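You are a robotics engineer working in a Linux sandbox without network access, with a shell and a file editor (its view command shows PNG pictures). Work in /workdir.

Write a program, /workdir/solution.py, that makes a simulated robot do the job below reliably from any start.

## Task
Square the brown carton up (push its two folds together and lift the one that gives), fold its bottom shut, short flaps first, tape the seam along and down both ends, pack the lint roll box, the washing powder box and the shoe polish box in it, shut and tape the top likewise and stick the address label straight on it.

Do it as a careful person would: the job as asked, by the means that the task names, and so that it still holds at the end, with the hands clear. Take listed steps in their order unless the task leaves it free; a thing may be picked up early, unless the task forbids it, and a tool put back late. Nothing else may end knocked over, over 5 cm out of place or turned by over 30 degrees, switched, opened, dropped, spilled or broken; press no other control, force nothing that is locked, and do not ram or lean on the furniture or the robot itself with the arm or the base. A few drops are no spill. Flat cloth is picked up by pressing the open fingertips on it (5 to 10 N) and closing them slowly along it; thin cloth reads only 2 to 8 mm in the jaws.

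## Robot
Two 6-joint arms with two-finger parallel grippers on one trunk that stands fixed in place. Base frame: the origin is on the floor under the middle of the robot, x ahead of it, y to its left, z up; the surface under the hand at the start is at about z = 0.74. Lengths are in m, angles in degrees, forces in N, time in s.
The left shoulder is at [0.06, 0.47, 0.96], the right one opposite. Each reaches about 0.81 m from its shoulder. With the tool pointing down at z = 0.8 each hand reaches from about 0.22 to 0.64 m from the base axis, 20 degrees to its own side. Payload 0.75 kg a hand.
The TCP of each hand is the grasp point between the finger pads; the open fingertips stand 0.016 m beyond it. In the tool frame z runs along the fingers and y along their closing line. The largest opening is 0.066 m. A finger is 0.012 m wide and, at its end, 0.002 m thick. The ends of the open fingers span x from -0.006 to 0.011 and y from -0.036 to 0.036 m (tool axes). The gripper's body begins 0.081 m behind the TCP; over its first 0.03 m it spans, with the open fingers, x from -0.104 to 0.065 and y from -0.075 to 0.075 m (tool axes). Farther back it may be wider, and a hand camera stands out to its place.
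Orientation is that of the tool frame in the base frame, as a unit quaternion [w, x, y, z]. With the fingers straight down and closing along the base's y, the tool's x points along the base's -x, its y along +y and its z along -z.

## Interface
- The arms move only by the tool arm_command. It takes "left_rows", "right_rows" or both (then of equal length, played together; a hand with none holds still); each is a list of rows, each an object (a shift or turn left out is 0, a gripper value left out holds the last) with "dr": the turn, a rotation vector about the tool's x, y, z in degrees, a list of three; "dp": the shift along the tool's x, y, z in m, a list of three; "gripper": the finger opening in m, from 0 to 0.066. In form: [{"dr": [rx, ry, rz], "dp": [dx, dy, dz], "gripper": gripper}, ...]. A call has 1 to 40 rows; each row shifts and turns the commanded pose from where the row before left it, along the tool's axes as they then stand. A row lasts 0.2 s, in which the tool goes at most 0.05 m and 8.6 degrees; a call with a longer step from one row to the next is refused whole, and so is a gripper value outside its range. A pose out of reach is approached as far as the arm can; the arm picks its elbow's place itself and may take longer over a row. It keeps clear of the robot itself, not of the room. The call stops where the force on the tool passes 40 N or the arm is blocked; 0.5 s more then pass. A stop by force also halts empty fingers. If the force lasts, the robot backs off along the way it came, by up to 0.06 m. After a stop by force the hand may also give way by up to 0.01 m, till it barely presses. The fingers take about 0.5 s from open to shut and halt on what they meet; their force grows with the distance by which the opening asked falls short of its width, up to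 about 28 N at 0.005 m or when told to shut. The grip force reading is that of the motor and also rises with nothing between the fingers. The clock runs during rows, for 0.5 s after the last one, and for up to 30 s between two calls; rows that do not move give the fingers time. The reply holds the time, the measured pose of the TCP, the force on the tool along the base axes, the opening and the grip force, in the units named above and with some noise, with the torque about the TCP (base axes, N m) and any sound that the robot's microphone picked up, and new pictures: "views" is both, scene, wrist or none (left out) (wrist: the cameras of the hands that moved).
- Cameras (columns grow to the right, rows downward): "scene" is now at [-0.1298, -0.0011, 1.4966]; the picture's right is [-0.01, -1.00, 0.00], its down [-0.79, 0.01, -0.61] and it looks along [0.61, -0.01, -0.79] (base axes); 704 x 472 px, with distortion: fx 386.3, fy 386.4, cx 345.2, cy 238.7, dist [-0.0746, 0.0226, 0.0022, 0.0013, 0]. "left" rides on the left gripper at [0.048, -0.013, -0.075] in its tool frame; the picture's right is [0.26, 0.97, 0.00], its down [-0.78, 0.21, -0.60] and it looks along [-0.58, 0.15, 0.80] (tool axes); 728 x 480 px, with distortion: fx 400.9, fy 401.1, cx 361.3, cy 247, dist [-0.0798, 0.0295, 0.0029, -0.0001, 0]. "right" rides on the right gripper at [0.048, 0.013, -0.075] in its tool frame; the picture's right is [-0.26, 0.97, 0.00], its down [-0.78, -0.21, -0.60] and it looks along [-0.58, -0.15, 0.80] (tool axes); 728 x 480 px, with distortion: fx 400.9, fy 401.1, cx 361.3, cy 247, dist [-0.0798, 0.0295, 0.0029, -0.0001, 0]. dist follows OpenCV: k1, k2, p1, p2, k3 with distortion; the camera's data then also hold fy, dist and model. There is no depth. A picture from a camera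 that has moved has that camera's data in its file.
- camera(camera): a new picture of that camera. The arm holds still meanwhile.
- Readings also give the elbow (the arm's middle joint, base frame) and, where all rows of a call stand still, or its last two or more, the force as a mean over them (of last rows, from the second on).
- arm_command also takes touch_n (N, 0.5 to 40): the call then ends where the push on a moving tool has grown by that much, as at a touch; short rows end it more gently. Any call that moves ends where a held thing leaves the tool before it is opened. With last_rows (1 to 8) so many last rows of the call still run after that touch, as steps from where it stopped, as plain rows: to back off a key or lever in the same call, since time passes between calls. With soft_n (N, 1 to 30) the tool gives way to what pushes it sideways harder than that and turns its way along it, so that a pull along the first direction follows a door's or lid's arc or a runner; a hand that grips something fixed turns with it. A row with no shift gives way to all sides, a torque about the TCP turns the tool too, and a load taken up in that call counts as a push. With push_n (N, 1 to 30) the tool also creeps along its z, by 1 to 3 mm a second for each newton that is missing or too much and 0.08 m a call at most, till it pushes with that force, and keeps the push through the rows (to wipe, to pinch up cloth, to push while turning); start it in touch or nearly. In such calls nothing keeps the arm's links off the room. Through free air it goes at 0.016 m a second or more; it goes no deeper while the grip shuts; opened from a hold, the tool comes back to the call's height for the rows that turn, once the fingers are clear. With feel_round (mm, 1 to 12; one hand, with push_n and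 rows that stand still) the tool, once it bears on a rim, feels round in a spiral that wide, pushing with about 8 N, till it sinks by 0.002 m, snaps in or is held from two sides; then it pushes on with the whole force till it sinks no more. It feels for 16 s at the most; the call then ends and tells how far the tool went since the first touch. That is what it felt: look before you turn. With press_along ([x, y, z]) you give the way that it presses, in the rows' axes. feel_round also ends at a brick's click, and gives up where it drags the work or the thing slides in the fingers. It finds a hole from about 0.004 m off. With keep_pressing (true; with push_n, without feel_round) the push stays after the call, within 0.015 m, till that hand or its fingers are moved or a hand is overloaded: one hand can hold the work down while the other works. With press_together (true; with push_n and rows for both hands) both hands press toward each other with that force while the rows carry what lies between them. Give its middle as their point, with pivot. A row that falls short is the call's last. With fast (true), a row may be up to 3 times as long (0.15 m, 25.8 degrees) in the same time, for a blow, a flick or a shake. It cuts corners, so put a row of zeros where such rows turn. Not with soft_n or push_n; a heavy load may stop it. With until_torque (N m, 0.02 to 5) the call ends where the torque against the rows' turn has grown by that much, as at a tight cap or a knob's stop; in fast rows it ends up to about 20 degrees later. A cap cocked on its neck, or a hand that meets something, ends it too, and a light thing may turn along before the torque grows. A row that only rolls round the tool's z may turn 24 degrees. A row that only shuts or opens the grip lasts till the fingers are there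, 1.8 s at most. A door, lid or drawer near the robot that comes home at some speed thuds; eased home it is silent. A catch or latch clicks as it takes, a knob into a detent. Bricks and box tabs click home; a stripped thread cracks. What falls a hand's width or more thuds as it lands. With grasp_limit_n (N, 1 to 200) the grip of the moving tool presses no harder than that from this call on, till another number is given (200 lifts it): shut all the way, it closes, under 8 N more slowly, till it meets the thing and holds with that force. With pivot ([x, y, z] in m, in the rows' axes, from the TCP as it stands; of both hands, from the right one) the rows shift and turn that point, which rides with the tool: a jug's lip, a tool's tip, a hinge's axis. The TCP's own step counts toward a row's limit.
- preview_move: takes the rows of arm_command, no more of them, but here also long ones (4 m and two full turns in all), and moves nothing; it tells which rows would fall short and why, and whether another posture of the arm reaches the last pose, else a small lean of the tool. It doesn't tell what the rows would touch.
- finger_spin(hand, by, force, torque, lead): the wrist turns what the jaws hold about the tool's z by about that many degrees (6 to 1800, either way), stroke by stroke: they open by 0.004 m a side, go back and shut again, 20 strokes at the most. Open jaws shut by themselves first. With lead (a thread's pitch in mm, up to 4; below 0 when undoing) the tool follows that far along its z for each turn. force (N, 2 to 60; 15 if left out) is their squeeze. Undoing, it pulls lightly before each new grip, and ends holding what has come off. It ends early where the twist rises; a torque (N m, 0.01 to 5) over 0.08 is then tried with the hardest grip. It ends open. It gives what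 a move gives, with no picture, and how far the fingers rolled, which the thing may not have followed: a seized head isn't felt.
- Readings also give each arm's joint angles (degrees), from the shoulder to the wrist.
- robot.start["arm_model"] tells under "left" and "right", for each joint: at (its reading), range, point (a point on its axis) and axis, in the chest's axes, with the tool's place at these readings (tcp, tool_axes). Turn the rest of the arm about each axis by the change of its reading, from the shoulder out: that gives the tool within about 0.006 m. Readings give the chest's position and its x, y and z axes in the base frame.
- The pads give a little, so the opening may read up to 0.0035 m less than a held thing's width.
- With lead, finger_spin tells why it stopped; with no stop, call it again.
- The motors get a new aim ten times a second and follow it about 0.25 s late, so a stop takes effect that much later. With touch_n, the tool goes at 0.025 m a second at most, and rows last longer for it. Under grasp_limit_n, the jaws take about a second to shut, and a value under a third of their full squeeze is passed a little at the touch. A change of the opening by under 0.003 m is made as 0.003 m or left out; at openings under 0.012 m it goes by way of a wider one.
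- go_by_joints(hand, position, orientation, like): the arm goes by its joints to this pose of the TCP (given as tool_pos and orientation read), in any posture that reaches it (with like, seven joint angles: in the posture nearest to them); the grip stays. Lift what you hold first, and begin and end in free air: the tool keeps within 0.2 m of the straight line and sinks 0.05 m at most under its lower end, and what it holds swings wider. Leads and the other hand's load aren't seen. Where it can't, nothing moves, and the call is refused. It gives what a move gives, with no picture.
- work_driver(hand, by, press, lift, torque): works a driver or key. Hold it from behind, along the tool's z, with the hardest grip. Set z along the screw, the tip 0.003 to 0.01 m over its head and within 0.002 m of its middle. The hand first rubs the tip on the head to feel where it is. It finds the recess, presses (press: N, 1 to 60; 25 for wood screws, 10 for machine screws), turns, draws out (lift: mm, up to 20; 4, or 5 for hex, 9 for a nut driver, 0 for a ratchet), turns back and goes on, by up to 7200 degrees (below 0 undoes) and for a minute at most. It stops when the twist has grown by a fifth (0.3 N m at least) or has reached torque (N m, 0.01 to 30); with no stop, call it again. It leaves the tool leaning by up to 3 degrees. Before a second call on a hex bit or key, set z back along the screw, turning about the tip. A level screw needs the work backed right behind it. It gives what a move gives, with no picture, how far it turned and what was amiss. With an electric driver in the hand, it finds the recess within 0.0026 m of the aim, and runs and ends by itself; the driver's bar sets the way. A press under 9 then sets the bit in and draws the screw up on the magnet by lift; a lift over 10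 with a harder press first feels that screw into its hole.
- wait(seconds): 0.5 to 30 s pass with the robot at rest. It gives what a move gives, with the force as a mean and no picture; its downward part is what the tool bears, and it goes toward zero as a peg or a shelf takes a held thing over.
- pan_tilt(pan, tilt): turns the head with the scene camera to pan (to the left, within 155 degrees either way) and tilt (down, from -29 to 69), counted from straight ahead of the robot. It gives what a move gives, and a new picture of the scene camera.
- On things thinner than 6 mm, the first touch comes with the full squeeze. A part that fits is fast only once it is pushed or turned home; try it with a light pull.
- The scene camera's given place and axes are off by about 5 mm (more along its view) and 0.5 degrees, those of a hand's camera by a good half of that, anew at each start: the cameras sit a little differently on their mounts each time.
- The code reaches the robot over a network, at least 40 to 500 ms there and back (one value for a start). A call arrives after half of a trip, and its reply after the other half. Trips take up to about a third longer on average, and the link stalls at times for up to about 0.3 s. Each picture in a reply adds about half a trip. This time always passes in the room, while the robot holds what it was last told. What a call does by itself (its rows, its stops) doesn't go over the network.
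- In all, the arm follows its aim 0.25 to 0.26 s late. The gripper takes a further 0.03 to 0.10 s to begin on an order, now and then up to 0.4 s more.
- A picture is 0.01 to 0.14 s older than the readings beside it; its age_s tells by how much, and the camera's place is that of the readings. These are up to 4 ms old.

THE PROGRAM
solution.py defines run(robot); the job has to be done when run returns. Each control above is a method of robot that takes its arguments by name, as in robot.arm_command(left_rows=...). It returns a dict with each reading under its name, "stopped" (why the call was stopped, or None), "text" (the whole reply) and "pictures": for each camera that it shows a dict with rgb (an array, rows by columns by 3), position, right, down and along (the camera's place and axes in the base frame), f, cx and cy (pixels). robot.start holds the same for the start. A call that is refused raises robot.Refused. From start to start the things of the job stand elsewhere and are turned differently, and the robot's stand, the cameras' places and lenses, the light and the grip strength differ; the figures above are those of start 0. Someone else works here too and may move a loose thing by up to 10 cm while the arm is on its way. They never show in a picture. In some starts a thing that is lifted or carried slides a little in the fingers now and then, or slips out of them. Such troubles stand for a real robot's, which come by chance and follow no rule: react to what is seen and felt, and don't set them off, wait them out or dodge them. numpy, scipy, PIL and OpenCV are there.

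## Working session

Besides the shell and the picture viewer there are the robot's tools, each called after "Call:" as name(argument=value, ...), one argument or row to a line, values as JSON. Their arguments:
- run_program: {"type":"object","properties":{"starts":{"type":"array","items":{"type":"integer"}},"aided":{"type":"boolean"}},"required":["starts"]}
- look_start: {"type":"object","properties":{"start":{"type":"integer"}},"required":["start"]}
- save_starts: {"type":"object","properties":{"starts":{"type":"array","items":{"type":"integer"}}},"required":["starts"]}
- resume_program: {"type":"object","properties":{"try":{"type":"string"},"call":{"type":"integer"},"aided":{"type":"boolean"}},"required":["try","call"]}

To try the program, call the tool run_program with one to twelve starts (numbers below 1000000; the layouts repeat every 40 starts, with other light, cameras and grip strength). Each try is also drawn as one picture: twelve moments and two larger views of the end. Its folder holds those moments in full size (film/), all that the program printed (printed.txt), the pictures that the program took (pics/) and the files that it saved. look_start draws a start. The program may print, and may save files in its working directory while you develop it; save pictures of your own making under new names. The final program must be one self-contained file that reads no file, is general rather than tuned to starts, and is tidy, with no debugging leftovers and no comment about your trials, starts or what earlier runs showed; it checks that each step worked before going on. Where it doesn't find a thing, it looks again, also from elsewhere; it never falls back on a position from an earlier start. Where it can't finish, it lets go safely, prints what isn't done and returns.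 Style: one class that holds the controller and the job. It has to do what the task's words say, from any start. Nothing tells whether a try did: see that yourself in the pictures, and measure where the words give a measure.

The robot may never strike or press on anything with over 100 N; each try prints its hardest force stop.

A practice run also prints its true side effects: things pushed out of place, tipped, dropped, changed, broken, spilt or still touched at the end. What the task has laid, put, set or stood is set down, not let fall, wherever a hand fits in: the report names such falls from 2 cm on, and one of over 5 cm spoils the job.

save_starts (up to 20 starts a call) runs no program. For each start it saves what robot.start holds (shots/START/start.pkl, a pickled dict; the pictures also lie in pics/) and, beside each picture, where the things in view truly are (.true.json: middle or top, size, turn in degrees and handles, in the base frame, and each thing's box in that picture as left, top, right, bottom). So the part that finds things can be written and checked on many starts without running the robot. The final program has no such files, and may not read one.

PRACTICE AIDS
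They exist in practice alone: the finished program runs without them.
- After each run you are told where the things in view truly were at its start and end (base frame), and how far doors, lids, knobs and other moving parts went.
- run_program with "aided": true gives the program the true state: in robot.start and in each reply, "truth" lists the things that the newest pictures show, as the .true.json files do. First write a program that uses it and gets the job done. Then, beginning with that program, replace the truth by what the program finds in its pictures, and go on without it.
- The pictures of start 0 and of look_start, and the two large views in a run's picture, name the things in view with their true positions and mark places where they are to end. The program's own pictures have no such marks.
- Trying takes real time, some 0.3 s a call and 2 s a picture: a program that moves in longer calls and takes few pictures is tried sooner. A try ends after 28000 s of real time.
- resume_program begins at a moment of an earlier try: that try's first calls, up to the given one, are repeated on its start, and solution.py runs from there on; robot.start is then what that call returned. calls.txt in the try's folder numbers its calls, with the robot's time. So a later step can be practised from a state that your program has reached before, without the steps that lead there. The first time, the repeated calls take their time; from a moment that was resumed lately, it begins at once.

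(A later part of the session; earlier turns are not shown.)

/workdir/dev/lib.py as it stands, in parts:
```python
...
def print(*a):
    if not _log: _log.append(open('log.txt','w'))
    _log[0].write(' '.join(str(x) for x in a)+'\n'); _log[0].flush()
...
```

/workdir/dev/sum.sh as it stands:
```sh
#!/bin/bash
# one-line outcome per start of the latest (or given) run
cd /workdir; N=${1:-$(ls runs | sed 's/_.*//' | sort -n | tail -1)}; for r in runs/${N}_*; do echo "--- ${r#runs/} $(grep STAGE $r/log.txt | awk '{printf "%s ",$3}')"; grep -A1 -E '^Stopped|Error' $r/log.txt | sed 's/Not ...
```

Call:
run_program(
  starts=[251,259,242,220,73,71,68,59],
  aided=true,
)

```text
start 251: the program ran to its end; ended at 1812 s after 1001 calls; force stops 0; side effects: none; picture: runs/202_start251/film.png
truly, at the start (base frame, m): brown carton middle [0.385, 0.077, 0.742], turned -99.0 degrees; lint roll box middle [0.61, 0.091, 0.763], turned 134.0 degrees; brown carton inside top [0.341, 0.084, 0.818], turned -99.0 degrees; washing powder box middle [0.5, 0.282, 0.76], turned -92.0 degrees; shoe polish box middle [0.57, -0.087, 0.758], turned -52.0 degrees; address label middle [0.6, 0.289, 0.815], turned -94.0 degrees; brown carton back wall middle [0.36, -0.071, 0.751], turned to 178.0 degrees (shut 90.0, open 0.0); brown carton back bottom flap middle [0.273, -0.056, 0.751], turned to 0.0 degrees (shut 90.0, open 0.0); brown carton back top flap middle [0.448, -0.086, 0.751], turned to 0.0 degrees (shut 90.0, open 0.0); brown carton front bottom flap middle [0.298, 0.091, 0.742], turned to 0.0 degrees (shut 90.0, open 0.0); brown carton front top flap middle [0.473, 0.062, 0.742], turned to 0.0 degrees (shut 90.0, open 0.0); brown carton left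 wall middle [0.391, 0.111, 0.748], turned to 2.0 degrees (shut 90.0, open 0.0); brown carton left bottom flap middle [0.307, 0.125, 0.748], turned to 0.0 degrees (shut 90.0, open 0.0); brown carton left top flap middle [0.475, 0.097, 0.748], turned to 0.0 degrees (shut 90.0, open 0.0); label feeder middle [0.626, 0.287, 0.777], turned -94.0 degrees; twin castor middle [0.555, 0.532, 0.784], turned -90.0 degrees
truly, at the end (base frame, m): brown carton middle [0.456, -0.088, 0.792], turned -46.0 degrees; address label middle [0.6, 0.289, 0.815], turned -94.0 degrees; twin castor middle [0.555, 0.532, 0.784], turned -90.0 degrees; twin castor middle [0.555, 0.608, 0.784], turned -90.0 degrees; red tape gun middle [0.529, -0.356, 0.769], turned -6.0 degrees; twin castor middle [0.635, 0.532, 0.784], turned -90.0 degrees; brown carton right top flap middle [0.452, -0.197, 0.835], turned to 96.8 degrees (shut 90.0, open 0.0); brown carton back top flap middle [0.376, -0.171, 0.843], turned to 90.3 degrees (shut 90.0, open 0.0); twin castor middle [0.635, 0.608, 0.784], turned -90.0 degrees; castor block middle [0.595, 0.58, 0.753], turned -90.0 degrees; brown carton right wall middle [0.479, -0.224, 0.792], turned to 87.9 degrees (shut 90.0, open 0.0); brown carton back wall middle [0.348, -0.197, 0.792], turned to 92.1 degrees (shut 90.0, open 0.0)
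truly, parts that move: brown carton back wall turns from 90 (shut) to 0 (open) degrees: 178 at the start, 45 to 178 on the way, 92.1 at the end; brown carton back bottom flap turns from 90 (shut) to 0 (open) degrees: 0 at the start, -11.1 to 90.3 on the way, 90.2 at the end; brown carton back top flap turns from 90 (shut) to 0 (open) degrees: 0 at the start, -0.5 to 90.5 on the way, 90.3 at the end; brown carton front bottom flap turns from 90 (shut) to 0 (open) degrees: 0 at the start, 0 to 90.7 on the way, 90 at the end; brown carton front top flap turns from 90 (shut) to 0 (open) degrees: 0 at the start, -89.2 to 90.3 on the way, 90.3 at the end; brown carton left wall turns from 90 (shut) to 0 (open) degrees: 2 at the start, 2 to 135 on the way, 87.9 at the end; brown carton left bottom flap turns from 90 (shut) to 0 (open) degrees: 0 at the start, -13.3 to 101.5 on the way, 89.8 at the end; brown carton left top flap turns from 90 (shut) to 0 (open) degrees: 0 at the start, -14.6 to 101.9 on the way, 90 at the end

start 259: the program ran to its end; ended at 1878 s after 1016 calls; force stops 2, the hardest at 40 N; side effects: none; picture: runs/202_start259/film.png
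truly, at the start (base frame, m): brown carton middle [0.341, -0.028, 0.742], turned -93.0 degrees; lint roll box middle [0.546, 0.043, 0.763], turned -137.0 degrees; brown carton inside top [0.296, -0.026, 0.818], turned -93.0 degrees; washing powder box middle [0.602, -0.115, 0.76], turned -83.0 degrees; shoe polish box middle [0.529, -0.245, 0.758], turned -49.0 degrees; address label middle [0.423, 0.242, 0.815], turned -83.0 degrees; brown carton left wall middle [0.343, 0.007, 0.748], turned to 2.0 degrees (shut 90.0, open 0.0); label feeder middle [0.448, 0.245, 0.777], turned -83.0 degrees; brown carton left bottom flap middle [0.258, 0.011, 0.748], turned to 0.0 degrees (shut 90.0, open 0.0); brown carton left top flap middle [0.428, 0.002, 0.748], turned to 0.0 degrees (shut 90.0, open 0.0); brown carton back wall middle [0.333, -0.178, 0.751], turned to 178.0 degrees (shut 90.0, open 0.0); brown carton front bottom flap middle [0.252, -0.024, 0.742], turned to 0.0 degrees (shut 90.0, open 0.0); brown carton back bottom flap middle [0.244, -0.173, 0.751], turned to 0.0 degrees (shut 90.0, open 0.0); brown carton front top flap middle [0.43, -0.033, 0.742], turned to 0.0 degrees (shut 90.0, open 0.0); brown carton back top flap middle [0.422, -0.183, 0.751], turned to 0.0 degrees (shut 90.0, open 0.0); red tape gun middle [0.395, -0.397, 0.769], turned 0.0 degrees
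truly, at the end (base frame, m): brown carton middle [0.511, -0.14, 0.792], turned -11.0 degrees; brown carton inside top [0.496, -0.215, 0.748], turned -11.0 degrees; address label middle [0.423, 0.242, 0.815], turned -83.0 degrees; twin castor middle [0.505, 0.558, 0.784], turned -90.0 degrees; twin castor middle [0.505, 0.482, 0.784], turned -90.0 degrees; red tape gun middle [0.38, -0.4, 0.769], turned -2.0 degrees; twin castor middle [0.585, 0.482, 0.784], turned -90.0 degrees; twin castor middle [0.585, 0.558, 0.784], turned -90.0 degrees; brown carton back top flap middle [0.489, -0.253, 0.843], turned to 90.3 degrees (shut 90.0, open 0.0); castor block middle [0.545, 0.53, 0.753], turned -90.0 degrees; brown carton back wall middle [0.482, -0.291, 0.792], turned to 90.2 degrees (shut 90.0, open 0.0); brown carton left top flap middle [0.424, -0.201, 0.839], turned to 90.0 degrees (shut 90.0, open 0.0); label feeder middle [0.448, 0.245, 0.777], turned -83.0 degrees; brown carton left wall middle [0.387, -0.194, 0.792], turned to 89.8 degrees (shut 90.0, open 0.0); brown carton right top flap middle [0.569, -0.23, 0.834], turned to 98.2 degrees (shut 90.0, open 0.0)
truly, parts that move: brown carton left wall turns from 90 (shut) to 0 (open) degrees: 2 at the start, 2 to 135 on the way, 89.8 at the end; brown carton left bottom flap turns from 90 (shut) to 0 (open) degrees: 0 at the start, -13.3 to 103.3 on the way, 89.8 at the end; brown carton left top flap turns from 90 (shut) to 0 (open) degrees: 0 at the start, -13.5 to 103.4 on the way, 90 at the end; brown carton back wall turns from 90 (shut) to 0 (open) degrees: 178 at the start, 45 to 178 on the way, 90.2 at the end; brown carton front bottom flap turns from 90 (shut) to 0 (open) degrees: 0 at the start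, -0.5 to 90.8 on the way, 90.1 at the end; brown carton back bottom flap turns from 90 (shut) to 0 (open) degrees: 0 at the start, -7.5 to 90.4 on the way, 90.2 at the end; brown carton front top flap turns from 90 (shut) to 0 (open) degrees: 0 at the start, -93.1 to 90.4 on the way, 90.3 at the end; brown carton back top flap turns from 90 (shut) to 0 (open) degrees: 0 at the start, -1.6 to 91.2 on the way, 90.3 at the end

start 242: the program ran to its end; ended at 1942 s after 876 calls; force stops 0; side effects: none; picture: runs/202_start242/film.png
truly, at the start (base frame, m): brown carton middle [0.333, -0.04, 0.742], turned -79.0 degrees; lint roll box middle [0.531, 0.092, 0.763], turned -105.0 degrees; brown carton inside top [0.289, -0.048, 0.818], turned -79.0 degrees; washing powder box middle [0.551, -0.062, 0.76], turned -91.0 degrees; shoe polish box middle [0.542, -0.24, 0.758], turned -143.0 degrees; address label middle [0.355, 0.229, 0.815], turned -69.0 degrees; brown carton back wall middle [0.361, -0.187, 0.751], turned to 178.0 degrees (shut 90.0, open 0.0); brown carton back bottom flap middle [0.273, -0.204, 0.751], turned to 0.0 degrees (shut 90.0, open 0.0); label feeder middle [0.38, 0.238, 0.777], turned -69.0 degrees; brown carton back top flap middle [0.448, -0.171, 0.751], turned to 0.0 degrees (shut 90.0, open 0.0); brown carton left wall middle [0.326, -0.006, 0.748], turned to 2.0 degrees (shut 90.0, open 0.0); brown carton left top flap middle [0.41, 0.01, 0.748], turned to 0.0 degrees (shut 90.0, open 0.0); red tape gun middle [0.438, -0.385, 0.769], turned -5.0 degrees; brown carton left bottom flap middle [0.243, -0.021, 0.748], turned to 0.0 degrees (shut 90.0, open 0.0); brown carton front top flap middle [0.42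, -0.023, 0.742], turned to 0.0 degrees (shut 90.0, open 0.0); brown carton front bottom flap middle [0.245, -0.057, 0.742], turned to 0.0 degrees (shut 90.0, open 0.0)
truly, at the end (base frame, m): brown carton middle [0.449, -0.089, 0.792], turned -46.0 degrees; address label middle [0.355, 0.229, 0.815], turned -69.0 degrees; twin castor middle [0.455, 0.482, 0.784], turned -90.0 degrees; twin castor middle [0.455, 0.559, 0.784], turned -90.0 degrees; twin castor middle [0.535, 0.482, 0.784], turned -90.0 degrees; twin castor middle [0.535, 0.558, 0.784], turned -90.0 degrees; red tape gun middle [0.431, -0.386, 0.769], turned -5.0 degrees; castor block middle [0.495, 0.53, 0.753], turned -90.0 degrees; brown carton right top flap middle [0.446, -0.197, 0.837], turned to 93.8 degrees (shut 90.0, open 0.0); label feeder middle [0.379, 0.238, 0.777], turned -69.0 degrees; brown carton back top flap middle [0.369, -0.172, 0.843], turned to 90.2 degrees (shut 90.0, open 0.0); brown carton back wall middle [0.342, -0.199, 0.792], turned to 91.5 degrees (shut 90.0, open 0.0); brown carton right wall middle [0.474, -0.224, 0.792], turned to 88.5 degrees (shut 90.0, open 0.0)
truly, parts that move: brown carton back wall turns from 90 (shut) to 0 (open) degrees: 178 at the start, 45 to 178 on the way, 91.5 at the end; brown carton back bottom flap turns from 90 (shut) to 0 (open) degrees: 0 at the start, -8.7 to 90.3 on the way, 90 at the end; brown carton back top flap turns from 90 (shut) to 0 (open) degrees: 0 at the start, -1.2 to 90.5 on the way, 90.2 at the end; brown carton left wall turns from 90 (shut) to 0 (open) degrees: 2 at the start, 2 to 135 on the way, 88.5 at the end; brown carton left top flap turns from 90 (shut) to 0 (open) degrees: 0 at the start, -13.9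 to 100.2 on the way, 90 at the end; brown carton left bottom flap turns from 90 (shut) to 0 (open) degrees: 0 at the start, -14.1 to 101.2 on the way, 89.8 at the end; brown carton front top flap turns from 90 (shut) to 0 (open) degrees: 0 at the start, -87.6 to 90.3 on the way, 90.3 at the end; brown carton front bottom flap turns from 90 (shut) to 0 (open) degrees: 0 at the start, -0.2 to 90.8 on the way, 90.1 at the end

start 220: the program ran to its end; ended at 1674 s after 923 calls; force stops 0; side effects: none; picture: runs/202_start220/film.png
truly, at the start (base frame, m): lint roll box middle [0.622, 0.142, 0.763], turned -4.0 degrees; brown carton inside top [0.3, -0.026, 0.818], turned -85.0 degrees; washing powder box middle [0.581, -0.037, 0.76], turned -114.0 degrees; shoe polish box middle [0.578, -0.193, 0.758], turned -85.0 degrees; address label middle [0.458, 0.213, 0.815], turned -85.0 degrees; label feeder middle [0.484, 0.215, 0.777], turned -85.0 degrees; brown carton back wall middle [0.358, -0.171, 0.751], turned to 178.0 degrees (shut 90.0, open 0.0); brown carton back bottom flap middle [0.27, -0.179, 0.751], turned to 0.0 degrees (shut 90.0, open 0.0); brown carton back top flap middle [0.446, -0.162, 0.751], turned to 0.0 degrees (shut 90.0, open 0.0); brown carton front bottom flap middle [0.256, -0.03, 0.742], turned to 0.0 degrees (shut 90.0, open 0.0); brown carton left wall middle [0.341, 0.014, 0.748], turned to 2.0 degrees (shut 90.0, open 0.0); brown carton left bottom flap middle [0.256, 0.006, 0.748], turned to 0.0 degrees (shut 90.0, open 0.0); brown carton front top flap middle [0.432, -0.013, 0.742], turned to 0.0 degrees (shut 90.0, open 0.0); brown carton left top flap middle [0.425, 0.022, 0.748], turned to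 0.0 degrees (shut 90.0, open 0.0); red tape gun middle [0.392, -0.352, 0.769], turned -2.0 degrees; twin castor middle [0.505, 0.482, 0.784], turned -90.0 degrees
truly, at the end (base frame, m): brown carton middle [0.44, -0.06, 0.792], turned -44.0 degrees; address label middle [0.458, 0.213, 0.815], turned -85.0 degrees; twin castor middle [0.505, 0.482, 0.784], turned -90.0 degrees; twin castor middle [0.505, 0.558, 0.784], turned -90.0 degrees; red tape gun middle [0.385, -0.351, 0.769], turned -2.0 degrees; twin castor middle [0.585, 0.482, 0.784], turned -90.0 degrees; twin castor middle [0.585, 0.558, 0.784], turned -90.0 degrees; castor block middle [0.545, 0.53, 0.753], turned -90.0 degrees; brown carton right top flap middle [0.441, -0.17, 0.834], turned to 97.8 degrees (shut 90.0, open 0.0); brown carton back top flap middle [0.364, -0.147, 0.843], turned to 90.3 degrees (shut 90.0, open 0.0)
truly, parts that move: brown carton back wall turns from 90 (shut) to 0 (open) degrees: 178 at the start, 45 to 178 on the way, 92.1 at the end; brown carton back bottom flap turns from 90 (shut) to 0 (open) degrees: 0 at the start, -10.8 to 90.3 on the way, 90.1 at the end; brown carton back top flap turns from 90 (shut) to 0 (open) degrees: 0 at the start, -1.1 to 90.6 on the way, 90.3 at the end; brown carton front bottom flap turns from 90 (shut) to 0 (open) degrees: 0 at the start, -1.2 to 90.8 on the way, 90 at the end; brown carton left wall turns from 90 (shut) to 0 (open) degrees: 2 at the start, 2 to 135 on the way, 87.9 at the end; brown carton left bottom flap turns from 90 (shut) to 0 (open) degrees: 0 at the start, -14.1 to 105 on the way, 89.8 at the end; brown carton front top flap turns from 90 (shut) to 0 (open) degrees: 0 at the start, -88.7 to 90.3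 on the way, 90.3 at the end; brown carton left top flap turns from 90 (shut) to 0 (open) degrees: 0 at the start, -14.6 to 98.3 on the way, 90 at the end

start 73: the program ran to its end; ended at 1564 s after 876 calls; force stops 0; side effects: none; picture: runs/202_start73/film.png
truly, at the start (base frame, m): lint roll box middle [0.343, 0.286, 0.763], turned -127.0 degrees; brown carton inside top [0.276, 0.096, 0.818], turned -86.0 degrees; washing powder box middle [0.532, 0.054, 0.76], turned 56.0 degrees; shoe polish box middle [0.566, 0.193, 0.758], turned -140.0 degrees; address label middle [0.504, 0.33, 0.815], turned -65.0 degrees; brown carton back wall middle [0.332, -0.05, 0.751], turned to 178.0 degrees (shut 90.0, open 0.0); brown carton back bottom flap middle [0.244, -0.057, 0.751], turned to 0.0 degrees (shut 90.0, open 0.0); brown carton front bottom flap middle [0.232, 0.093, 0.742], turned to 0.0 degrees (shut 90.0, open 0.0); brown carton back top flap middle [0.421, -0.043, 0.751], turned to 0.0 degrees (shut 90.0, open 0.0); brown carton left wall middle [0.318, 0.135, 0.748], turned to 2.0 degrees (shut 90.0, open 0.0); brown carton left bottom flap middle [0.233, 0.128, 0.748], turned to 0.0 degrees (shut 90.0, open 0.0); brown carton front top flap middle [0.409, 0.106, 0.742], turned to 0.0 degrees (shut 90.0, open 0.0); brown carton left top flap middle [0.403, 0.141, 0.748], turned to 0.0 degrees (shut 90.0, open 0.0); twin castor middle [0.455, 0.582, 0.784], turned -90.0 degrees; label feeder middle [0.528, 0.341, 0.777], turned -65.0 degrees; twin castor middle [0.535, 0.582, 0.784], turned -90.0 degrees
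truly, at the end (base frame, m): brown carton middle [0.431, -0.023, 0.792], turned -40.0 degrees; address label middle [0.504, 0.33, 0.815], turned -65.0 degrees; twin castor middle [0.455, 0.582, 0.784], turned -90.0 degrees; twin castor middle [0.455, 0.659, 0.784], turned -90.0 degrees; twin castor middle [0.535, 0.582, 0.784], turned -90.0 degrees; twin castor middle [0.535, 0.658, 0.784], turned -90.0 degrees; castor block middle [0.495, 0.63, 0.753], turned -90.0 degrees; red tape gun middle [0.417, -0.302, 0.769], turned 5.0 degrees; label feeder middle [0.528, 0.341, 0.777], turned -65.0 degrees
truly, parts that move: brown carton back wall turns from 90 (shut) to 0 (open) degrees: 178 at the start, 45 to 178 on the way, 90 at the end; brown carton back bottom flap turns from 90 (shut) to 0 (open) degrees: 0 at the start, -21.1 to 90.3 on the way, 90 at the end; brown carton front bottom flap turns from 90 (shut) to 0 (open) degrees: 0 at the start, -1.2 to 90.7 on the way, 90 at the end; brown carton back top flap turns from 90 (shut) to 0 (open) degrees: 0 at the start, -1.5 to 90.8 on the way, 90.3 at the end; brown carton left wall turns from 90 (shut) to 0 (open) degrees: 2 at the start, 2 to 135 on the way, 90 at the end; brown carton left bottom flap turns from 90 (shut) to 0 (open) degrees: 0 at the start, -13.6 to 97.4 on the way, 89.7 at the end; brown carton front top flap turns from 90 (shut) to 0 (open) degrees: 0 at the start, -86.6 to 90.3 on the way, 90.3 at the end; brown carton left top flap turns from 90 (shut) to 0 (open) degrees: 0 at the start, -14.8 to 97.3 on the way, 90 at the end

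start 71: the program ran to its end; ended at 636 s after 323 calls; force stops 0; side effects: none; picture: runs/202_start71/film.png
truly, at the start (base frame, m): brown carton middle [0.311, -0.043, 0.742], turned -63.0 degrees; lint roll box middle [0.362, 0.263, 0.763], turned -115.0 degrees; brown carton inside top [0.271, -0.063, 0.818], turned -63.0 degrees; washing powder box middle [0.587, 0.008, 0.76], turned 146.0 degrees; shoe polish box middle [0.594, -0.18, 0.758], turned 145.0 degrees; address label middle [0.526, 0.194, 0.815], turned -63.0 degrees; brown carton left top flap middle [0.371, 0.027, 0.748], turned to 0.0 degrees (shut 90.0, open 0.0); brown carton left wall middle [0.295, -0.011, 0.748], turned to 2.0 degrees (shut 90.0, open 0.0); brown carton front top flap middle [0.39, -0.003, 0.742], turned to 0.0 degrees (shut 90.0, open 0.0); brown carton front bottom flap middle [0.231, -0.082, 0.742], turned to 0.0 degrees (shut 90.0, open 0.0); brown carton left bottom flap middle [0.219, -0.049, 0.748], turned to 0.0 degrees (shut 90.0, open 0.0); brown carton back bottom flap middle [0.298, -0.217, 0.751], turned to 0.0 degrees (shut 90.0, open 0.0); brown carton back wall middle [0.378, -0.177, 0.751], turned to 178.0 degrees (shut 90.0, open 0.0); label feeder middle [0.549, 0.206, 0.777], turned -63.0 degrees; brown carton back top flap middle [0.457, -0.137, 0.751], turned to 0.0 degrees (shut 90.0, open 0.0); red tape gun middle [0.497, -0.319, 0.769], turned 2.0 degrees
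truly, at the end (base frame, m): brown carton middle [0.329, -0.141, 0.866], turned -41.0 degrees; lint roll box middle [0.362, 0.263, 0.763], turned -115.0 degrees; brown carton inside top [0.379, -0.083, 0.911], turned -41.0 degrees; washing powder box middle [0.587, 0.008, 0.76], turned 146.0 degrees; shoe polish box middle [0.594, -0.18, 0.758], turned 145.0 degrees; address label middle [0.526, 0.194, 0.815], turned -63.0 degrees; twin castor middle [0.505, 0.533, 0.784], turned -90.0 degrees; twin castor middle [0.505, 0.609, 0.784], turned -90.0 degrees; twin castor middle [0.585, 0.533, 0.784], turned -90.0 degrees; twin castor middle [0.585, 0.609, 0.784], turned -90.0 degrees; castor block middle [0.545, 0.58, 0.753], turned -90.0 degrees; red tape gun middle [0.484, -0.318, 0.769], turned 2.0 degrees; brown carton front bottom flap middle [0.349, -0.118, 0.941], turned to 52.1 degrees (shut 90.0, open 0.0); brown carton right bottom flap middle [0.436, -0.132, 0.908], turned to 97.8 degrees (shut 90.0, open 0.0); brown carton right wall middle [0.465, -0.157, 0.866], turned to 89.1 degrees (shut 90.0, open 0.0)
truly, parts that move: brown carton left top flap turns from 90 (shut) to 0 (open) degrees: 0 at the start, -0.5 to 0.1 on the way, -0.4 at the end; brown carton left wall turns from 90 (shut) to 0 (open) degrees: 2 at the start, 2 to 135 on the way, 89.1 at the end; brown carton front top flap turns from 90 (shut) to 0 (open) degrees: 0 at the start, -3.4 to 3.9 on the way, 1.4 at the end; brown carton front bottom flap turns from 90 (shut) to 0 (open) degrees: 0 at the start, -1.7 to 90.8 on the way, 52.1 at the end; brown carton left bottom flap turns from 90 (shut) to 0 (open) degrees: 0 at the start, -12.5 to 98.7 on the way, 87.7 at the end; brown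 carton back bottom flap turns from 90 (shut) to 0 (open) degrees: 0 at the start, -20.5 to 90.3 on the way, 53.3 at the end; brown carton back wall turns from 90 (shut) to 0 (open) degrees: 178 at the start, 45 to 178 on the way, 90.9 at the end; brown carton back top flap turns from 90 (shut) to 0 (open) degrees: 0 at the start, -1.8 to 4.6 on the way, -0.1 at the end

start 68: the program ran to its end; ended at 1671 s after 842 calls; force stops 0; side effects: none; picture: runs/202_start68/film.png
truly, at the start (base frame, m): brown carton middle [0.32, -0.044, 0.742], turned -104.0 degrees; lint roll box middle [0.55, 0.141, 0.763], turned 13.0 degrees; brown carton inside top [0.277, -0.033, 0.818], turned -104.0 degrees; washing powder box middle [0.56, -0.057, 0.76], turned -170.0 degrees; shoe polish box middle [0.528, -0.167, 0.758], turned 32.0 degrees; address label middle [0.462, 0.298, 0.815], turned -89.0 degrees; brown carton back wall middle [0.282, -0.189, 0.751], turned to 178.0 degrees (shut 90.0, open 0.0); brown carton back top flap middle [0.368, -0.211, 0.751], turned to 0.0 degrees (shut 90.0, open 0.0); brown carton front top flap middle [0.406, -0.066, 0.742], turned to 0.0 degrees (shut 90.0, open 0.0); brown carton left wall middle [0.329, -0.01, 0.748], turned to 2.0 degrees (shut 90.0, open 0.0); brown carton left top flap middle [0.411, -0.031, 0.748], turned to 0.0 degrees (shut 90.0, open 0.0); brown carton back bottom flap middle [0.196, -0.167, 0.751], turned to 0.0 degrees (shut 90.0, open 0.0); brown carton front bottom flap middle [0.234, -0.022, 0.742], turned to 0.0 degrees (shut 90.0, open 0.0); brown carton left bottom flap middle [0.246, 0.011, 0.748], turned to 0.0 degrees (shut 90.0, open 0.0); red tape gun middle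 [0.389, -0.363, 0.769], turned 6.0 degrees; label feeder middle [0.488, 0.299, 0.777], turned -89.0 degrees
truly, at the end (base frame, m): brown carton middle [0.442, -0.059, 0.792], turned -43.0 degrees; address label middle [0.462, 0.298, 0.815], turned -89.0 degrees; twin castor middle [0.455, 0.533, 0.784], turned -90.0 degrees; twin castor middle [0.455, 0.609, 0.784], turned -90.0 degrees; twin castor middle [0.535, 0.533, 0.784], turned -90.0 degrees; twin castor middle [0.535, 0.609, 0.784], turned -90.0 degrees; red tape gun middle [0.373, -0.362, 0.769], turned 3.0 degrees; castor block middle [0.495, 0.58, 0.753], turned -90.0 degrees; label feeder middle [0.488, 0.299, 0.777], turned -89.0 degrees
truly, parts that move: brown carton back wall turns from 90 (shut) to 0 (open) degrees: 178 at the start, 45 to 178 on the way, 90.1 at the end; brown carton back top flap turns from 90 (shut) to 0 (open) degrees: 0 at the start, -1.5 to 90.3 on the way, 90.2 at the end; brown carton front top flap turns from 90 (shut) to 0 (open) degrees: 0 at the start, -85.3 to 90.3 on the way, 90.3 at the end; brown carton left wall turns from 90 (shut) to 0 (open) degrees: 2 at the start, 2 to 135 on the way, 89.9 at the end; brown carton left top flap turns from 90 (shut) to 0 (open) degrees: 0 at the start, -12.6 to 93.9 on the way, 90 at the end; brown carton back bottom flap turns from 90 (shut) to 0 (open) degrees: 0 at the start, -8.9 to 90.3 on the way, 90.1 at the end; brown carton front bottom flap turns from 90 (shut) to 0 (open) degrees: 0 at the start, -1.8 to 90.7 on the way, 90.1 at the end; brown carton left bottom flap turns from 90 (shut) to 0 (open) degrees: 0 at the start, -12.2 to 95.4 on the way, 89.7 at the end

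start 59: the program ran to its end; ended at 1680 s after 964 calls; force stops 0; side effects: none; picture: runs/202_start59/film.png
truly, at the start (base frame, m): brown carton middle [0.341, -0.028, 0.742], turned -93.0 degrees; lint roll box middle [0.546, 0.043, 0.763], turned -137.0 degrees; brown carton inside top [0.296, -0.026, 0.818], turned -93.0 degrees; washing powder box middle [0.602, -0.115, 0.76], turned -83.0 degrees; shoe polish box middle [0.529, -0.245, 0.758], turned -49.0 degrees; address label middle [0.423, 0.242, 0.815], turned -83.0 degrees; label feeder middle [0.448, 0.245, 0.777], turned -83.0 degrees; brown carton left wall middle [0.343, 0.007, 0.748], turned to 2.0 degrees (shut 90.0, open 0.0); brown carton left bottom flap middle [0.258, 0.011, 0.748], turned to 0.0 degrees (shut 90.0, open 0.0); brown carton left top flap middle [0.428, 0.002, 0.748], turned to 0.0 degrees (shut 90.0, open 0.0); brown carton back bottom flap middle [0.244, -0.173, 0.751], turned to 0.0 degrees (shut 90.0, open 0.0); brown carton front bottom flap middle [0.252, -0.024, 0.742], turned to 0.0 degrees (shut 90.0, open 0.0); brown carton back wall middle [0.333, -0.178, 0.751], turned to 178.0 degrees (shut 90.0, open 0.0); brown carton front top flap middle [0.43, -0.033, 0.742], turned to 0.0 degrees (shut 90.0, open 0.0); brown carton back top flap middle [0.422, -0.183, 0.751], turned to 0.0 degrees (shut 90.0, open 0.0); red tape gun middle [0.395, -0.397, 0.769], turned 0.0 degrees
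truly, at the end (base frame, m): brown carton middle [0.444, -0.092, 0.792], turned -45.0 degrees; address label middle [0.423, 0.242, 0.815], turned -83.0 degrees; twin castor middle [0.505, 0.558, 0.784], turned -90.0 degrees; twin castor middle [0.505, 0.482, 0.784], turned -90.0 degrees; red tape gun middle [0.389, -0.401, 0.769], turned -2.0 degrees; twin castor middle [0.585, 0.558, 0.784], turned -90.0 degrees; twin castor middle [0.585, 0.482, 0.784], turned -90.0 degrees; castor block middle [0.545, 0.53, 0.753], turned -90.0 degrees; brown carton right top flap middle [0.442, -0.199, 0.834], turned to 97.5 degrees (shut 90.0, open 0.0); brown carton back top flap middle [0.363, -0.174, 0.843], turned to 90.2 degrees (shut 90.0, open 0.0); label feeder middle [0.448, 0.245, 0.777], turned -83.0 degrees; brown carton back wall middle [0.336, -0.201, 0.792], turned to 90.1 degrees (shut 90.0, open 0.0); brown carton right wall middle [0.469, -0.225, 0.792], turned to 89.9 degrees (shut 90.0, open 0.0)
truly, parts that move: brown carton left wall turns from 90 (shut) to 0 (open) degrees: 2 at the start, 2 to 135 on the way, 89.9 at the end; brown carton left bottom flap turns from 90 (shut) to 0 (open) degrees: 0 at the start, -14.2 to 105.1 on the way, 89.8 at the end; brown carton left top flap turns from 90 (shut) to 0 (open) degrees: 0 at the start, -13.2 to 98.7 on the way, 90 at the end; brown carton back bottom flap turns from 90 (shut) to 0 (open) degrees: 0 at the start, -7.8 to 90.3 on the way, 90.2 at the end; brown carton front bottom flap turns from 90 (shut) to 0 (open) degrees: 0 at the start, -1.5 to 91 on the way, 90.1 at the end; brown carton back wall turns from 90 (shut) to 0 (open) degrees: 178 at the start, 45 to 178 on the way, 90.1 at the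 end; brown carton front top flap turns from 90 (shut) to 0 (open) degrees: 0 at the start, -92.6 to 90.4 on the way, 90.3 at the end; brown carton back top flap turns from 90 (shut) to 0 (open) degrees: 0 at the start, -1.1 to 90.9 on the way, 90.2 at the end
```

```bash
cd /workdir; dev/sum.sh; cat > dev/track.py <<'E'
import glob,re,sys
for lg in sorted(glob.glob(f'/workdir/runs/{sys.argv[1]}*/log.txt')):
    o=[]
    for l in open(lg):
        m=re.search(r'@(\S+) roller \[(.*?)\]',l)
        if m:
            st=[float(x) for x in m.group(1).split(',')]; s,t,z=[float(x) for x in m.group(2).split()]; p=st[3] if len(st)>3 else 0
            o.append((f"{'W' if p>3 else 'N' if p<0 else 'T%d:'%st[2] if len(st)>4 else 'a'}{t*1000:+.0f}"))
        elif l.startswith('steer'): x=l.split(); o.append(f"({float(x[3])*1000:+.0f}{'' if float(x[4])>.3 and x[5]=='True' else '?'})")
        elif l.startswith('tape [') or l.startswith('Stopped'): print(lg.split('/')[3][9:],*o,l.strip()[:30]); o=[]
E
python dev/track.py 202
```

```text
--- 202_start220 86 196 210 300 400 510 732 824 920 
tape [1. 1. 1. 1.]
tape [1. 1. 1. 1.]
--- 202_start242 86 169 184 281 373 485 688 779 872 
tape [1. 1. 1. 1.]
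tape [1. 1. 1. 1.]
--- 202_start251 86 195 210 302 501 585 810 902 997 
tape [0.65 0.7  1.   1.  ]
tape [1. 1. 1. 1.]
tape [1. 1. 1. 1.]
--- 202_start259 86 144 157 249 549 623 832 925 
Stopped: the right arm can't reach its work. 
approach < taped < taped < tape < work
tape [0.85 0.85 0.   1.  ]
tape [1.  1.  0.6 1. ]
tape [1. 1. 1. 1.]
== mark 1014 FAILED t=1877
--- 202_start59 86 137 150 239 451 530 769 864 961 
tape [0.85 0.85 1.   1.  ]
tape [1. 1. 1. 1.]
tape [1. 1. 1. 1.]
--- 202_start68 86 166 182 273 367 465 650 746 838 
tape [1. 1. 1. 1.]
tape [1. 1. 1. 1.]
--- 202_start71 86 145 159 244 
Stopped: the tape doesn't take on the far end. 
tape_far_end < lay_tape < tape < work
tape_far_end < lay_tape < tape < work
== mark 308 FAILED t=596
--- 202_start73 109 188 203 296 394 470 693 781 874 
tape [1. 1. 1. 1.]
tape [1. 1. 1. 1.]
220 a-4 W-4 W-2 W-6 T18:-1 T18:-1 (-2?) T15:+3 (+2) T4:+1 (+1) T-13:+1 (+1) T-26:-2 (-4?) T-45:-5 T-45:-5 T-45:-5 T-45:-4 T-45:-3 a-6 N-5 N-5 a-2 tape [1. 1. 1. 1.]
220 a-1 W+1 W+1 W-4 T18:+0 T18:+0 (-1) T15:+2 (+0) T4:+3 (+0) T-13:+8 (+4) T-26:+5 (+0) T-45:+5 T-45:+5 T-45:+8 a+5 N+4 N+1 a+3 tape [1. 1. 1. 1.]
242 a-3 W-3 W-1 W-6 T18:-2 T18:-2 (+0) T15:-1 (+1) T4:-0 (+1) T-13:+3 (+3) T-26:+5 (+1) T-45:+2 T-45:+3 T-45:+2 a+3 N+3 N+4 a+3 tape [1. 1. 1. 1.]
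242 a-2 W-2 W-1 W-4 T18:-0 T18:-0 (-2?) T15:+4 (+3) T4:+3 (+2) T-13:+3 (+4) T-26:+4 (+3) T-45:+3 T-45:+2 T-45:+4 a+1 N+0 N+0 a+0 tape [1. 1. 1. 1.]
251 a+0 W-5 W-2 W-8 T18:-2 T18:+3 (+2?) T15:+5 (+5?) T4:+6 (+6?) T-13:+7 (+6) T-26:-2 (-4) T-45:+1 T-45:+0 T-45:+1 T-45:+1 T-45:-1 T-45:-1 a-1 N-3 N-5 a-8 tape [0.65 0.7  1.   1.  ]
251 a-5 W-9 W-13 W-18 T18:-10 T18:-8 (+2) T15:-6 (+2) T4:+0 (+0) T-13:+4 (+5) T-26:+1 (-3) T-45:+7 T-45:+7 T-45:+9 a+6 N+3 N+1 a+4 tape [1. 1. 1. 1.]
251 a+1 W+2 W-2 W-7 W-8 T18:-2 T18:+1 (-2) T15:+5 (+3) T4:+3 (+3) T-13:+7 (+6) T-26:+2 (+2) T-45:+0 T-45:-0 T-45:-1 T-45:+2 a-1 N+0 N-3 a-1 tape [1. 1. 1. 1.]
259 a-4 W+10 W+5 W-2 T18:+13 T18:+15 (+16) T15:+13 (+15) T4:+13 (+9) T-13:+16 (+8) T-26:+29 (+18) T-45:+47 a+43 N+43 N+42 a+41 tape [0.85 0.85 0.   1.  ]
259 a-3 W+18 W+15 a+13 a-18 W-15 W-16 W-18 T18:-12 T18:-12 (-13) T15:-6 (-5) T4:-1 (-4) T-13:+6 (+5) T-26:+6 (+2) T-45:+7 T-45:+7 a+4 N+13 N+17 a-1 tape [1.  1.  0.6 1. ]
259 a-4 W-5 W-3 W-8 W-10 W-10 W-12 T18:-6 T18:-3 (-5?) T15:-2 (-1) T4:-0 (+1) T-13:+6 (+4) T-26:+2 (-3) T-45:+2 T-45:+2 T-45:+1 T-45:+1 a+0 N-0 N-0 a-2 tape [1. 1. 1. 1.]
259 a-3 W+16 W-0 W+6 W+6 W+6 W+6 T18:+20 T18:+21 (+18) T15:+15 (+13) T4:+13 (+9) T-13:+14 (+8) T-26:+26 (+17) T-45:+58 a+54 N+52 N+50 a+61 Stopped: the right arm can't r
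59 a-1 W-3 W-3 W-5 W-6 W-7 W-7 T18:-1 T18:+0 (-3?) T15:+1 (+0) T4:+0 (-1?) T-13:+6 (+5?) T-26:+4 (+0) T-45:+2 T-45:+2 T-45:+2 T-45:+0 a-1 N+3 N+2 a+5 tape [0.85 0.85 1.   1.  ]
59 a-0 W-5 W-5 W-7 W-11 W-12 W-13 T18:-10 T18:-9 (-6?) T15:-3 (-2?) T4:-0 (-2) T-13:+8 (+7?) T-26:+6 (+3) T-45:+3 T-45:+1 T-45:+2 T-45:+4 a+1 N+4 N+0 a-1 tape [1. 1. 1. 1.]
59 a-3 W+5 W+8 W-0 T18:+4 T18:+5 (+3) T15:+6 (+4) T4:-0 (-3) T-13:+2 (+0) T-26:+5 (-1) T-45:+5 T-45:+6 T-45:+7 a+3 N+2 N+2 a+4 tape [1. 1. 1. 1.]
68 a-6 W-2 W-3 W-10 T18:-2 T18:-1 (+1) T15:+2 (+3) T4:+3 (+2) T-13:+4 (+2) T-26:+5 (+1) T-45:+6 T-45:+9 a+6 N+4 N+2 a+0 tape [1. 1. 1. 1.]
68 a-4 W-0 W+4 W-8 T18:+4 T18:+3 (+3) T15:-0 (+0) T4:+1 (+0) T-13:+8 (+6) T-26:+6 (+1) T-45:+3 T-45:+6 a+1 N+0 N+0 a+0 tape [1. 1. 1. 1.]
71 a-2 W-11 W-12 a+1 a-10 W-29 W-25 a-15 a+11 W-2 W-3 a+11 a-21 W-37 W-34 a-20 Stopped: the tape doesn't take
73 a-5 W-5 W-5 W-15 W-16 T18:-9 T18:-6 (-6?) T15:-4 (-1) T4:+1 (+0) T-13:+7 (+7) T-26:+3 (-1) T-45:+5 T-45:+6 T-45:+6 T-45:+6 a+4 N+6 N+2 a-6 tape [1. 1. 1. 1.]
73 a-4 W+1 W-2 W-10 T18:+1 T18:+1 (+1) T15:+3 (+2) T4:+3 (+2) T-13:+7 (+5) T-26:+4 (-2) T-45:+8 T-45:+11 a+6 N+2 N+3 a+2 tape [1. 1. 1. 1.]
```

```bash
cd /workdir; cat > dev/strip.sh <<'E'
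#!/bin/bash
# strip.sh RUN n : n-th strip's log
awk -v n=$2 '/mark .* ready/{k++} k==n{print} k==n&&/^(tape \[|Stopped|fallen)/{exit}' /workdir/runs/$1/log.txt | grep -vE "^steer| T KB|^fallen| T gun|^lead" | sed -E 's/skew .*\(est [^,]*,/(/; s/ r \[.*\] e/ e/; s/ cost.*//; s/ q\[.*\]//; s/roller //; s/inhand //; s/ +/ /g; s/0\.0/.0/g' | cut -c1-150
E
chmod +x dev/strip.sh; dev/strip.sh 202_start71 1; echo; dev/strip.sh 202_start259 1; echo;  dev/strip.sh 202_start251 1 | head -28
```

```text
== mark 265 ready t=540
#267 @-0.16,-.052,18 [-0.157 -.002 -.045] yaw -18.3 (0.6) up -8 lean 16 [-2. 0. -1.] grip [-15. 3. 0.] w.0218 F-5.6
#269 e[ 1 3 -3] F[ 6 -2 -2] w.023 heard: rip
#270 @-0.126,-.052,18,4.8 [-0.13 -.011 -.041] yaw -20.1 (0.6) up -12 lean 13 [ 4. -4. -3.] grip [-17. 3. -1.] w.0229 F-6.0
#272 @-0.129,-.009,18,3.6 [-0.13 -.012 -.001] yaw -20.4 (0.6) up -12 lean 13 [ 4. -4. -3.] grip [-16. 4. -2.] w.0227 F-2.3
#274 @-0.16,.035,15 [-0.16 .001 .038] yaw -1.6 (0.6) up -20 lean 14 [-2. -1. -3.] grip [-17. 3. -0.] w.0218 F-5.7
gun [25.188 0.873 1.356 -.021 -.003] 0.469095467888068
#278 @-0.16,-.052,18 [-0.17 -.01 -.045] yaw -19.9 (0.6) up -9 lean 13 [ 1. -0. -1.] grip [-17. 3. -1.] w.0218 F1.0
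#281 @-0.129,-.052,18,4.8 [-0.132 -.029 -.043] yaw -25.9 (0.6) up -11 lean 13 [ 7. -5. 1.] grip [-18. 4. -2.] w.0227 F-4.2
#283 @-0.121,-.009,18,3.6 [-0.133 -.025 -.005] yaw -24.7 (0.6) up -11 lean 11 [ 7. -5. 0.] grip [-18. 4. -2.] w.0227 F-4.8
#284 e[0 0 2] F[ 8 1 -1] w.022 heard: snap
#285 @-0.16,.035,15 [-0.167 -.015 .041] yaw -7.7 (0.6) up -20 lean 13 [ 2. -1. 1.] grip [-18. 2. -0.] w.0218 F-5.5
gun [24.722 -3.04 0.873 -.024 -.002] 0.3956956138880147
#289 @-0.16,-.052,18 [-0.15 .011 -.041] yaw -2.0 (0.6) up -9 lean 16 [-2. -0. 1.] grip [-19. 3. -1.] w.0218 F-3.3
#292 @-0.121,-.052,18,5.4 [-0.131 -.002 -.044] yaw -23.6 (0.6) up -13 lean 13 [ 4. -5. 0.] grip [-19. 3. -2.] w.0239 F-9.0
#294 @-0.129,-.009,18,3.6 [-0.132 -.003 -.007] yaw -20.8 (0.6) up -13 lean 13 [ 3. -5. -3.] grip [-20. 4. -2.] w.023 F-6.9
#296 @-0.16,.035,15 [-0.152 .011 .036] yaw -4.1 (0.6) up -20 lean 16 [-2. -0. 0.] grip [-20. 3. -1.] w.0218 F-5.3
gun [24.402 0.683 0.843 -.024 -.004] 0.45060753334339093
#300 @-0.16,-.052,18 [-0.173 -.021 -.045] yaw -22.1 (0.6) up -9 lean 13 [ 2. -0. 1.] grip [-20. 3. -1.] w.0218 F3.0
#302 @-0.129,-.052,18,6.2 [-0.132 -.037 -.041] yaw -23.6 (0.6) up -12 lean 14 [ 7. -5. -2.] grip [-21. 4. -2.] w.023 F-5.2
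#304 @-0.123,-.009,18,3.6 [-0.131 -.034 -.005] yaw -23.4 (0.6) up -12 lean 12 [ 7. -5. -1.] grip [-20. 4. -3.] w.0227 F-4.1
#306 @-0.16,.035,15 [-0.167 -.02 .039] yaw -3.1 (0.6) up -20 lean 13 [ 0. 0. -2.] grip [-22. 3. -1.] w.0218 F-5.5
gun [24.35 -2.865 1.028 -.028 -.003] 0.37496446191972055
Stopped: the tape doesn't take on the far end. Not done: tape the bottom, turn it over, pack the boxes, fold the top, tape the top

== mark 271 ready t=537
#273 @-0.16,-.052,18 [-0.149 -.004 -.036] yaw -18.2 (-0.1) up 1 lean 22 [-4. 1. 3.] grip [-15. 1. -9.] w.0218 F-2.8
#274 e[-2 6 -2] F[ 7 -4 -3] w.024 heard: rip
#275 @-0.126,-.052,18,4.8 [-0.127 .01 -.043] yaw -7.5 (0.9) up -1 lean 20 [-3. 4. -7.] grip [-16. 1. -9.] w.0242 F-7.5
#276 e[0 0 0] F[ 1 -3 -5] w.024 heard: rip, rip
#277 @-0.134,-.009,18,3.6 [-0.123 .005 .003] yaw -9.2 (0.9) up 0 lean 22 [-3. 4. -6.] grip [-16. 1. -8.] w.024 F-2.7
#279 @-0.134,.006,18,3.2 [-.091 -.002 .03 ] yaw -4.8 (0.9) up 2 lean 28 [-4. 3. 0.] grip [-18. 0. -9.] w.0221 F4.9
#281 @-.088,.0115,18,0.5,8 [-.084 .013 .012] yaw 6.9 (0.9) up 2 lean 21 [-6. 3. -0.] grip [-18. 0. -9.] w.0221 F-4.2
#282 e[ 0 -1 7] F[8 2 3] w.022 heard: rip
#283 @-.088,.00281,18,0.5,8.5 [-.073 .015 .011] yaw 5.4 (0.9) up 3 lean 24 [-6. 4. 2.] grip [-18. 0. -9.] w.0218 F-4.5
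#285 e[-1 0 7] F[6 1 2] w.022 heard: rip, rip
#286 @-.035,-.0005,15,0.5,8.5 [-.015 .013 .012] yaw 3.3 (0.9) up 6 lean 23 [-6. 6. 5.] grip [-18. 0. -7.] w.0219 F-3.5
== mark 287 half t=557
stayed [ 0.39 -0.15 135.335 -0.724 90. 90. 90. 90. ] 0.3251514318180224
#295 e[-1 0 3] F[6 2 6] w.022 heard: rip
#296 @0,-.0005,4,0.5,8.5 [.028 .013 .012] yaw 0.6 (0.3) up 7 lean 12 [-6. 7. 6.] grip [-17. 0. -8.] w.0219 F-2.8
#298 e[-2 0 -5] F[-1 -3 5] w.022 heard: rip, rip
#299 @.04,.000248,-13,0.5,7.93 [.066 .016 .013] yaw 0.5 (0.3) up 9 lean -6 [-6. 11. 3.] grip [-15. 2. -6.] w.0218 F-1.3
#302 @.065,.00728,-26,0.5,7.5 [.09 .029 .014] yaw -3.5 (0.3) up 13 lean -20 [-5. 15. 3.] grip [-14. 2. -5.] w.0218 F-4.0
== mark 303 edge t=582
#305 @0.102,.00632,-45,0,6 [ 0.148 .047 -.002] yaw -11.8 (0.3) up 16 lean -34 [-6. 21. 3.] grip [-13. 3. -4.] w.0218 F-6.9
#306 e[ 0 0 -4] F[ 0 -13 -6] w.022 heard: snap
#307 @0.12,-.0232,-61 [ 0.156 .043 -.028] yaw -15.2 (0.3) up 11 lean -50 [-6. 21. 4.] grip [-12. 3. -5.] w.0218 F-9.3
#311 @0.126,-.0232,-61,-4.8 [ 0.13 .043 -.01 ] yaw -18.3 (0.3) up 10 lean -56 [-6. 21. 4.] grip [-13. 3. -5.] w.0218 F-8.8
#313 @0.126,-.0572,-61,-4.8 [ 0.13 .042 -.047] yaw -17.9 (0.3) up 10 lean -57 [-6. 21. 4.] grip [-11. 4. -5.] w.0218 F14.1
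#315 @0.176,-.0512,-32 [ 0.208 .041 -.049] yaw -7.6 (0.3) up 17 lean -24 [-6. 20. 5.] grip [-13. 1. -4.] w.0218 F7.9

== mark 324 ready t=635
#326 @-0.16,-.052,18 [-0.179 0. -.062] yaw -17.7 (-0.7) up -2 lean 12 [ 3. -2. -4.] grip [-6. 5. 4.] w.0216 F-5.3
#329 e[ 1 0 -5] F[ 4 -3 -2] w.022 heard: rip
#330 @-0.126,-.052,18,4.8 [-0.133 -.005 -.047] yaw -19.4 (-0.7) up -2 lean 16 [ 6. -2. -3.] grip [-6. 4. 4.] w.0219 F-4.9
#331 e[ 2 -2 1] F[ 5 -2 -7] w.022 heard: rip
#332 @-0.127,-.009,18,3.6 [-0.134 -.002 -.013] yaw -17.7 (-0.7) up -2 lean 15 [ 5. -2. -5.] grip [-7. 5. 4.] w.0219 F-5.0
#334 @-0.127,.006,18,3.2 [-0.117 -.008 .012] yaw -8.8 (-0.7) up -2 lean 18 [ 4. -2. -4.] grip [-7. 3. 5.] w.0219 F5.1
#335 e[-1 4 -6] F[9 0 9] w.022 heard: rip
#336 @-.088,.0115,18,0.5,8 [-0.111 -.002 .011] yaw 1.3 (-0.7) up -3 lean 13 [ 2. -2. -4.] grip [-6. 1. 4.] w.0216 F-6.8
#338 @-.088,.0175,18,0.5,8.5 [-0.111 .003 .01 ] yaw 1.9 (-0.7) up -2 lean 13 [ 2. -2. -4.] grip [-5. 1. 4.] w.0216 F2.8
#340 e[1 4 2] F[6 0 4] w.022 heard: rip
#341 @-.035,.0175,15,0.5,8.5 [-.053 .005 .011] yaw -0.4 (-0.7) up -0 lean 11 [ 3. -1. -2.] grip [-5. 1. 4.] w.0216 F-4.3
== mark 342 half t=656
stayed [ 0.39 -0.14 139.329 -3.301 90. 90. 90. 90. ] 0.34158051853052646
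#350 e[0 2 4] F[6 4 3] w.022 heard: rip
#351 @0,.0175,4,0.5,8.5 [-.02 .006 .011] yaw 0.4 (-0.7) up 0 lean -0 [ 2. -1. -2.] grip [-5. 2. 3.] w.0216 F-2.3
#353 e[3 2 6] F[ 0 -2 -3] w.022 heard: rip
#354 @.04,.0159,-13,0.5,7.93 [.026 .007 .011] yaw 1.7 (-0.7) up -1 lean -16 [ 1. -1. -4.] grip [-5. 2. 1.] w.0216 F-1.2
#356 e[2 0 4] F[-1 -5 -4] w.022 heard: rip
#357 @.065,.0131,-26,0.5,7.5 [ .054 -.002 .011] yaw 0.3 (-0.7) up -2 lean -28 [ 2. -1. -2.] grip [-6. 3. 1.] w.0216 F-2.4
== mark 358 edge t=679
#360 @0.102,.00793,-45,0,6 [.091 .001 .011] yaw 0.6 (-0.7) up -2 lean -47 [ 2. -2. -2.] grip [-5. 3. -0.] w.0216 F-4.5
#362 @0.11,.00793,-45,0,6 [.098 0. .011] yaw 0.9 (-0.7) up -2 lean -48 [ 2. -2. -2.] grip [-5. 3. -1.] w.0216 F-5.4
#364 @0.118,.00793,-45,0,6 [0.105 .001 .012] yaw 0.9 (-0.7) up -2 lean -48 [ 3. -2. -3.] grip [-5. 3. -1.] w.0216 F-4.6
#366 @0.126,.00793,-45,0,6 [0.116 .001 .01 ] yaw 1.0 (-0.7) up -2 lean -48 [ 2. -2. -3.] grip [-5. 3. -1.] w.0216 F-5.1
#368 @0.134,.00793,-45,0,6 [ 0.124 -.001 .009] yaw 0.5 (-0.7) up -3 lean -47 [ 3. -2. -2.] grip [-5. 3. -1.] w.0216 F-5.3
#370 @0.142,.00793,-45,0,6 [ 0.134 -.001 .007] yaw 0.2 (-0.7) up -3 lean -47 [ 2. -2. -2.] grip [-5. 3. -1.] w.0216 F-5.0
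#371 e[-1 2 -9] F[ 2 -10 -5] w.022 heard: snap
```

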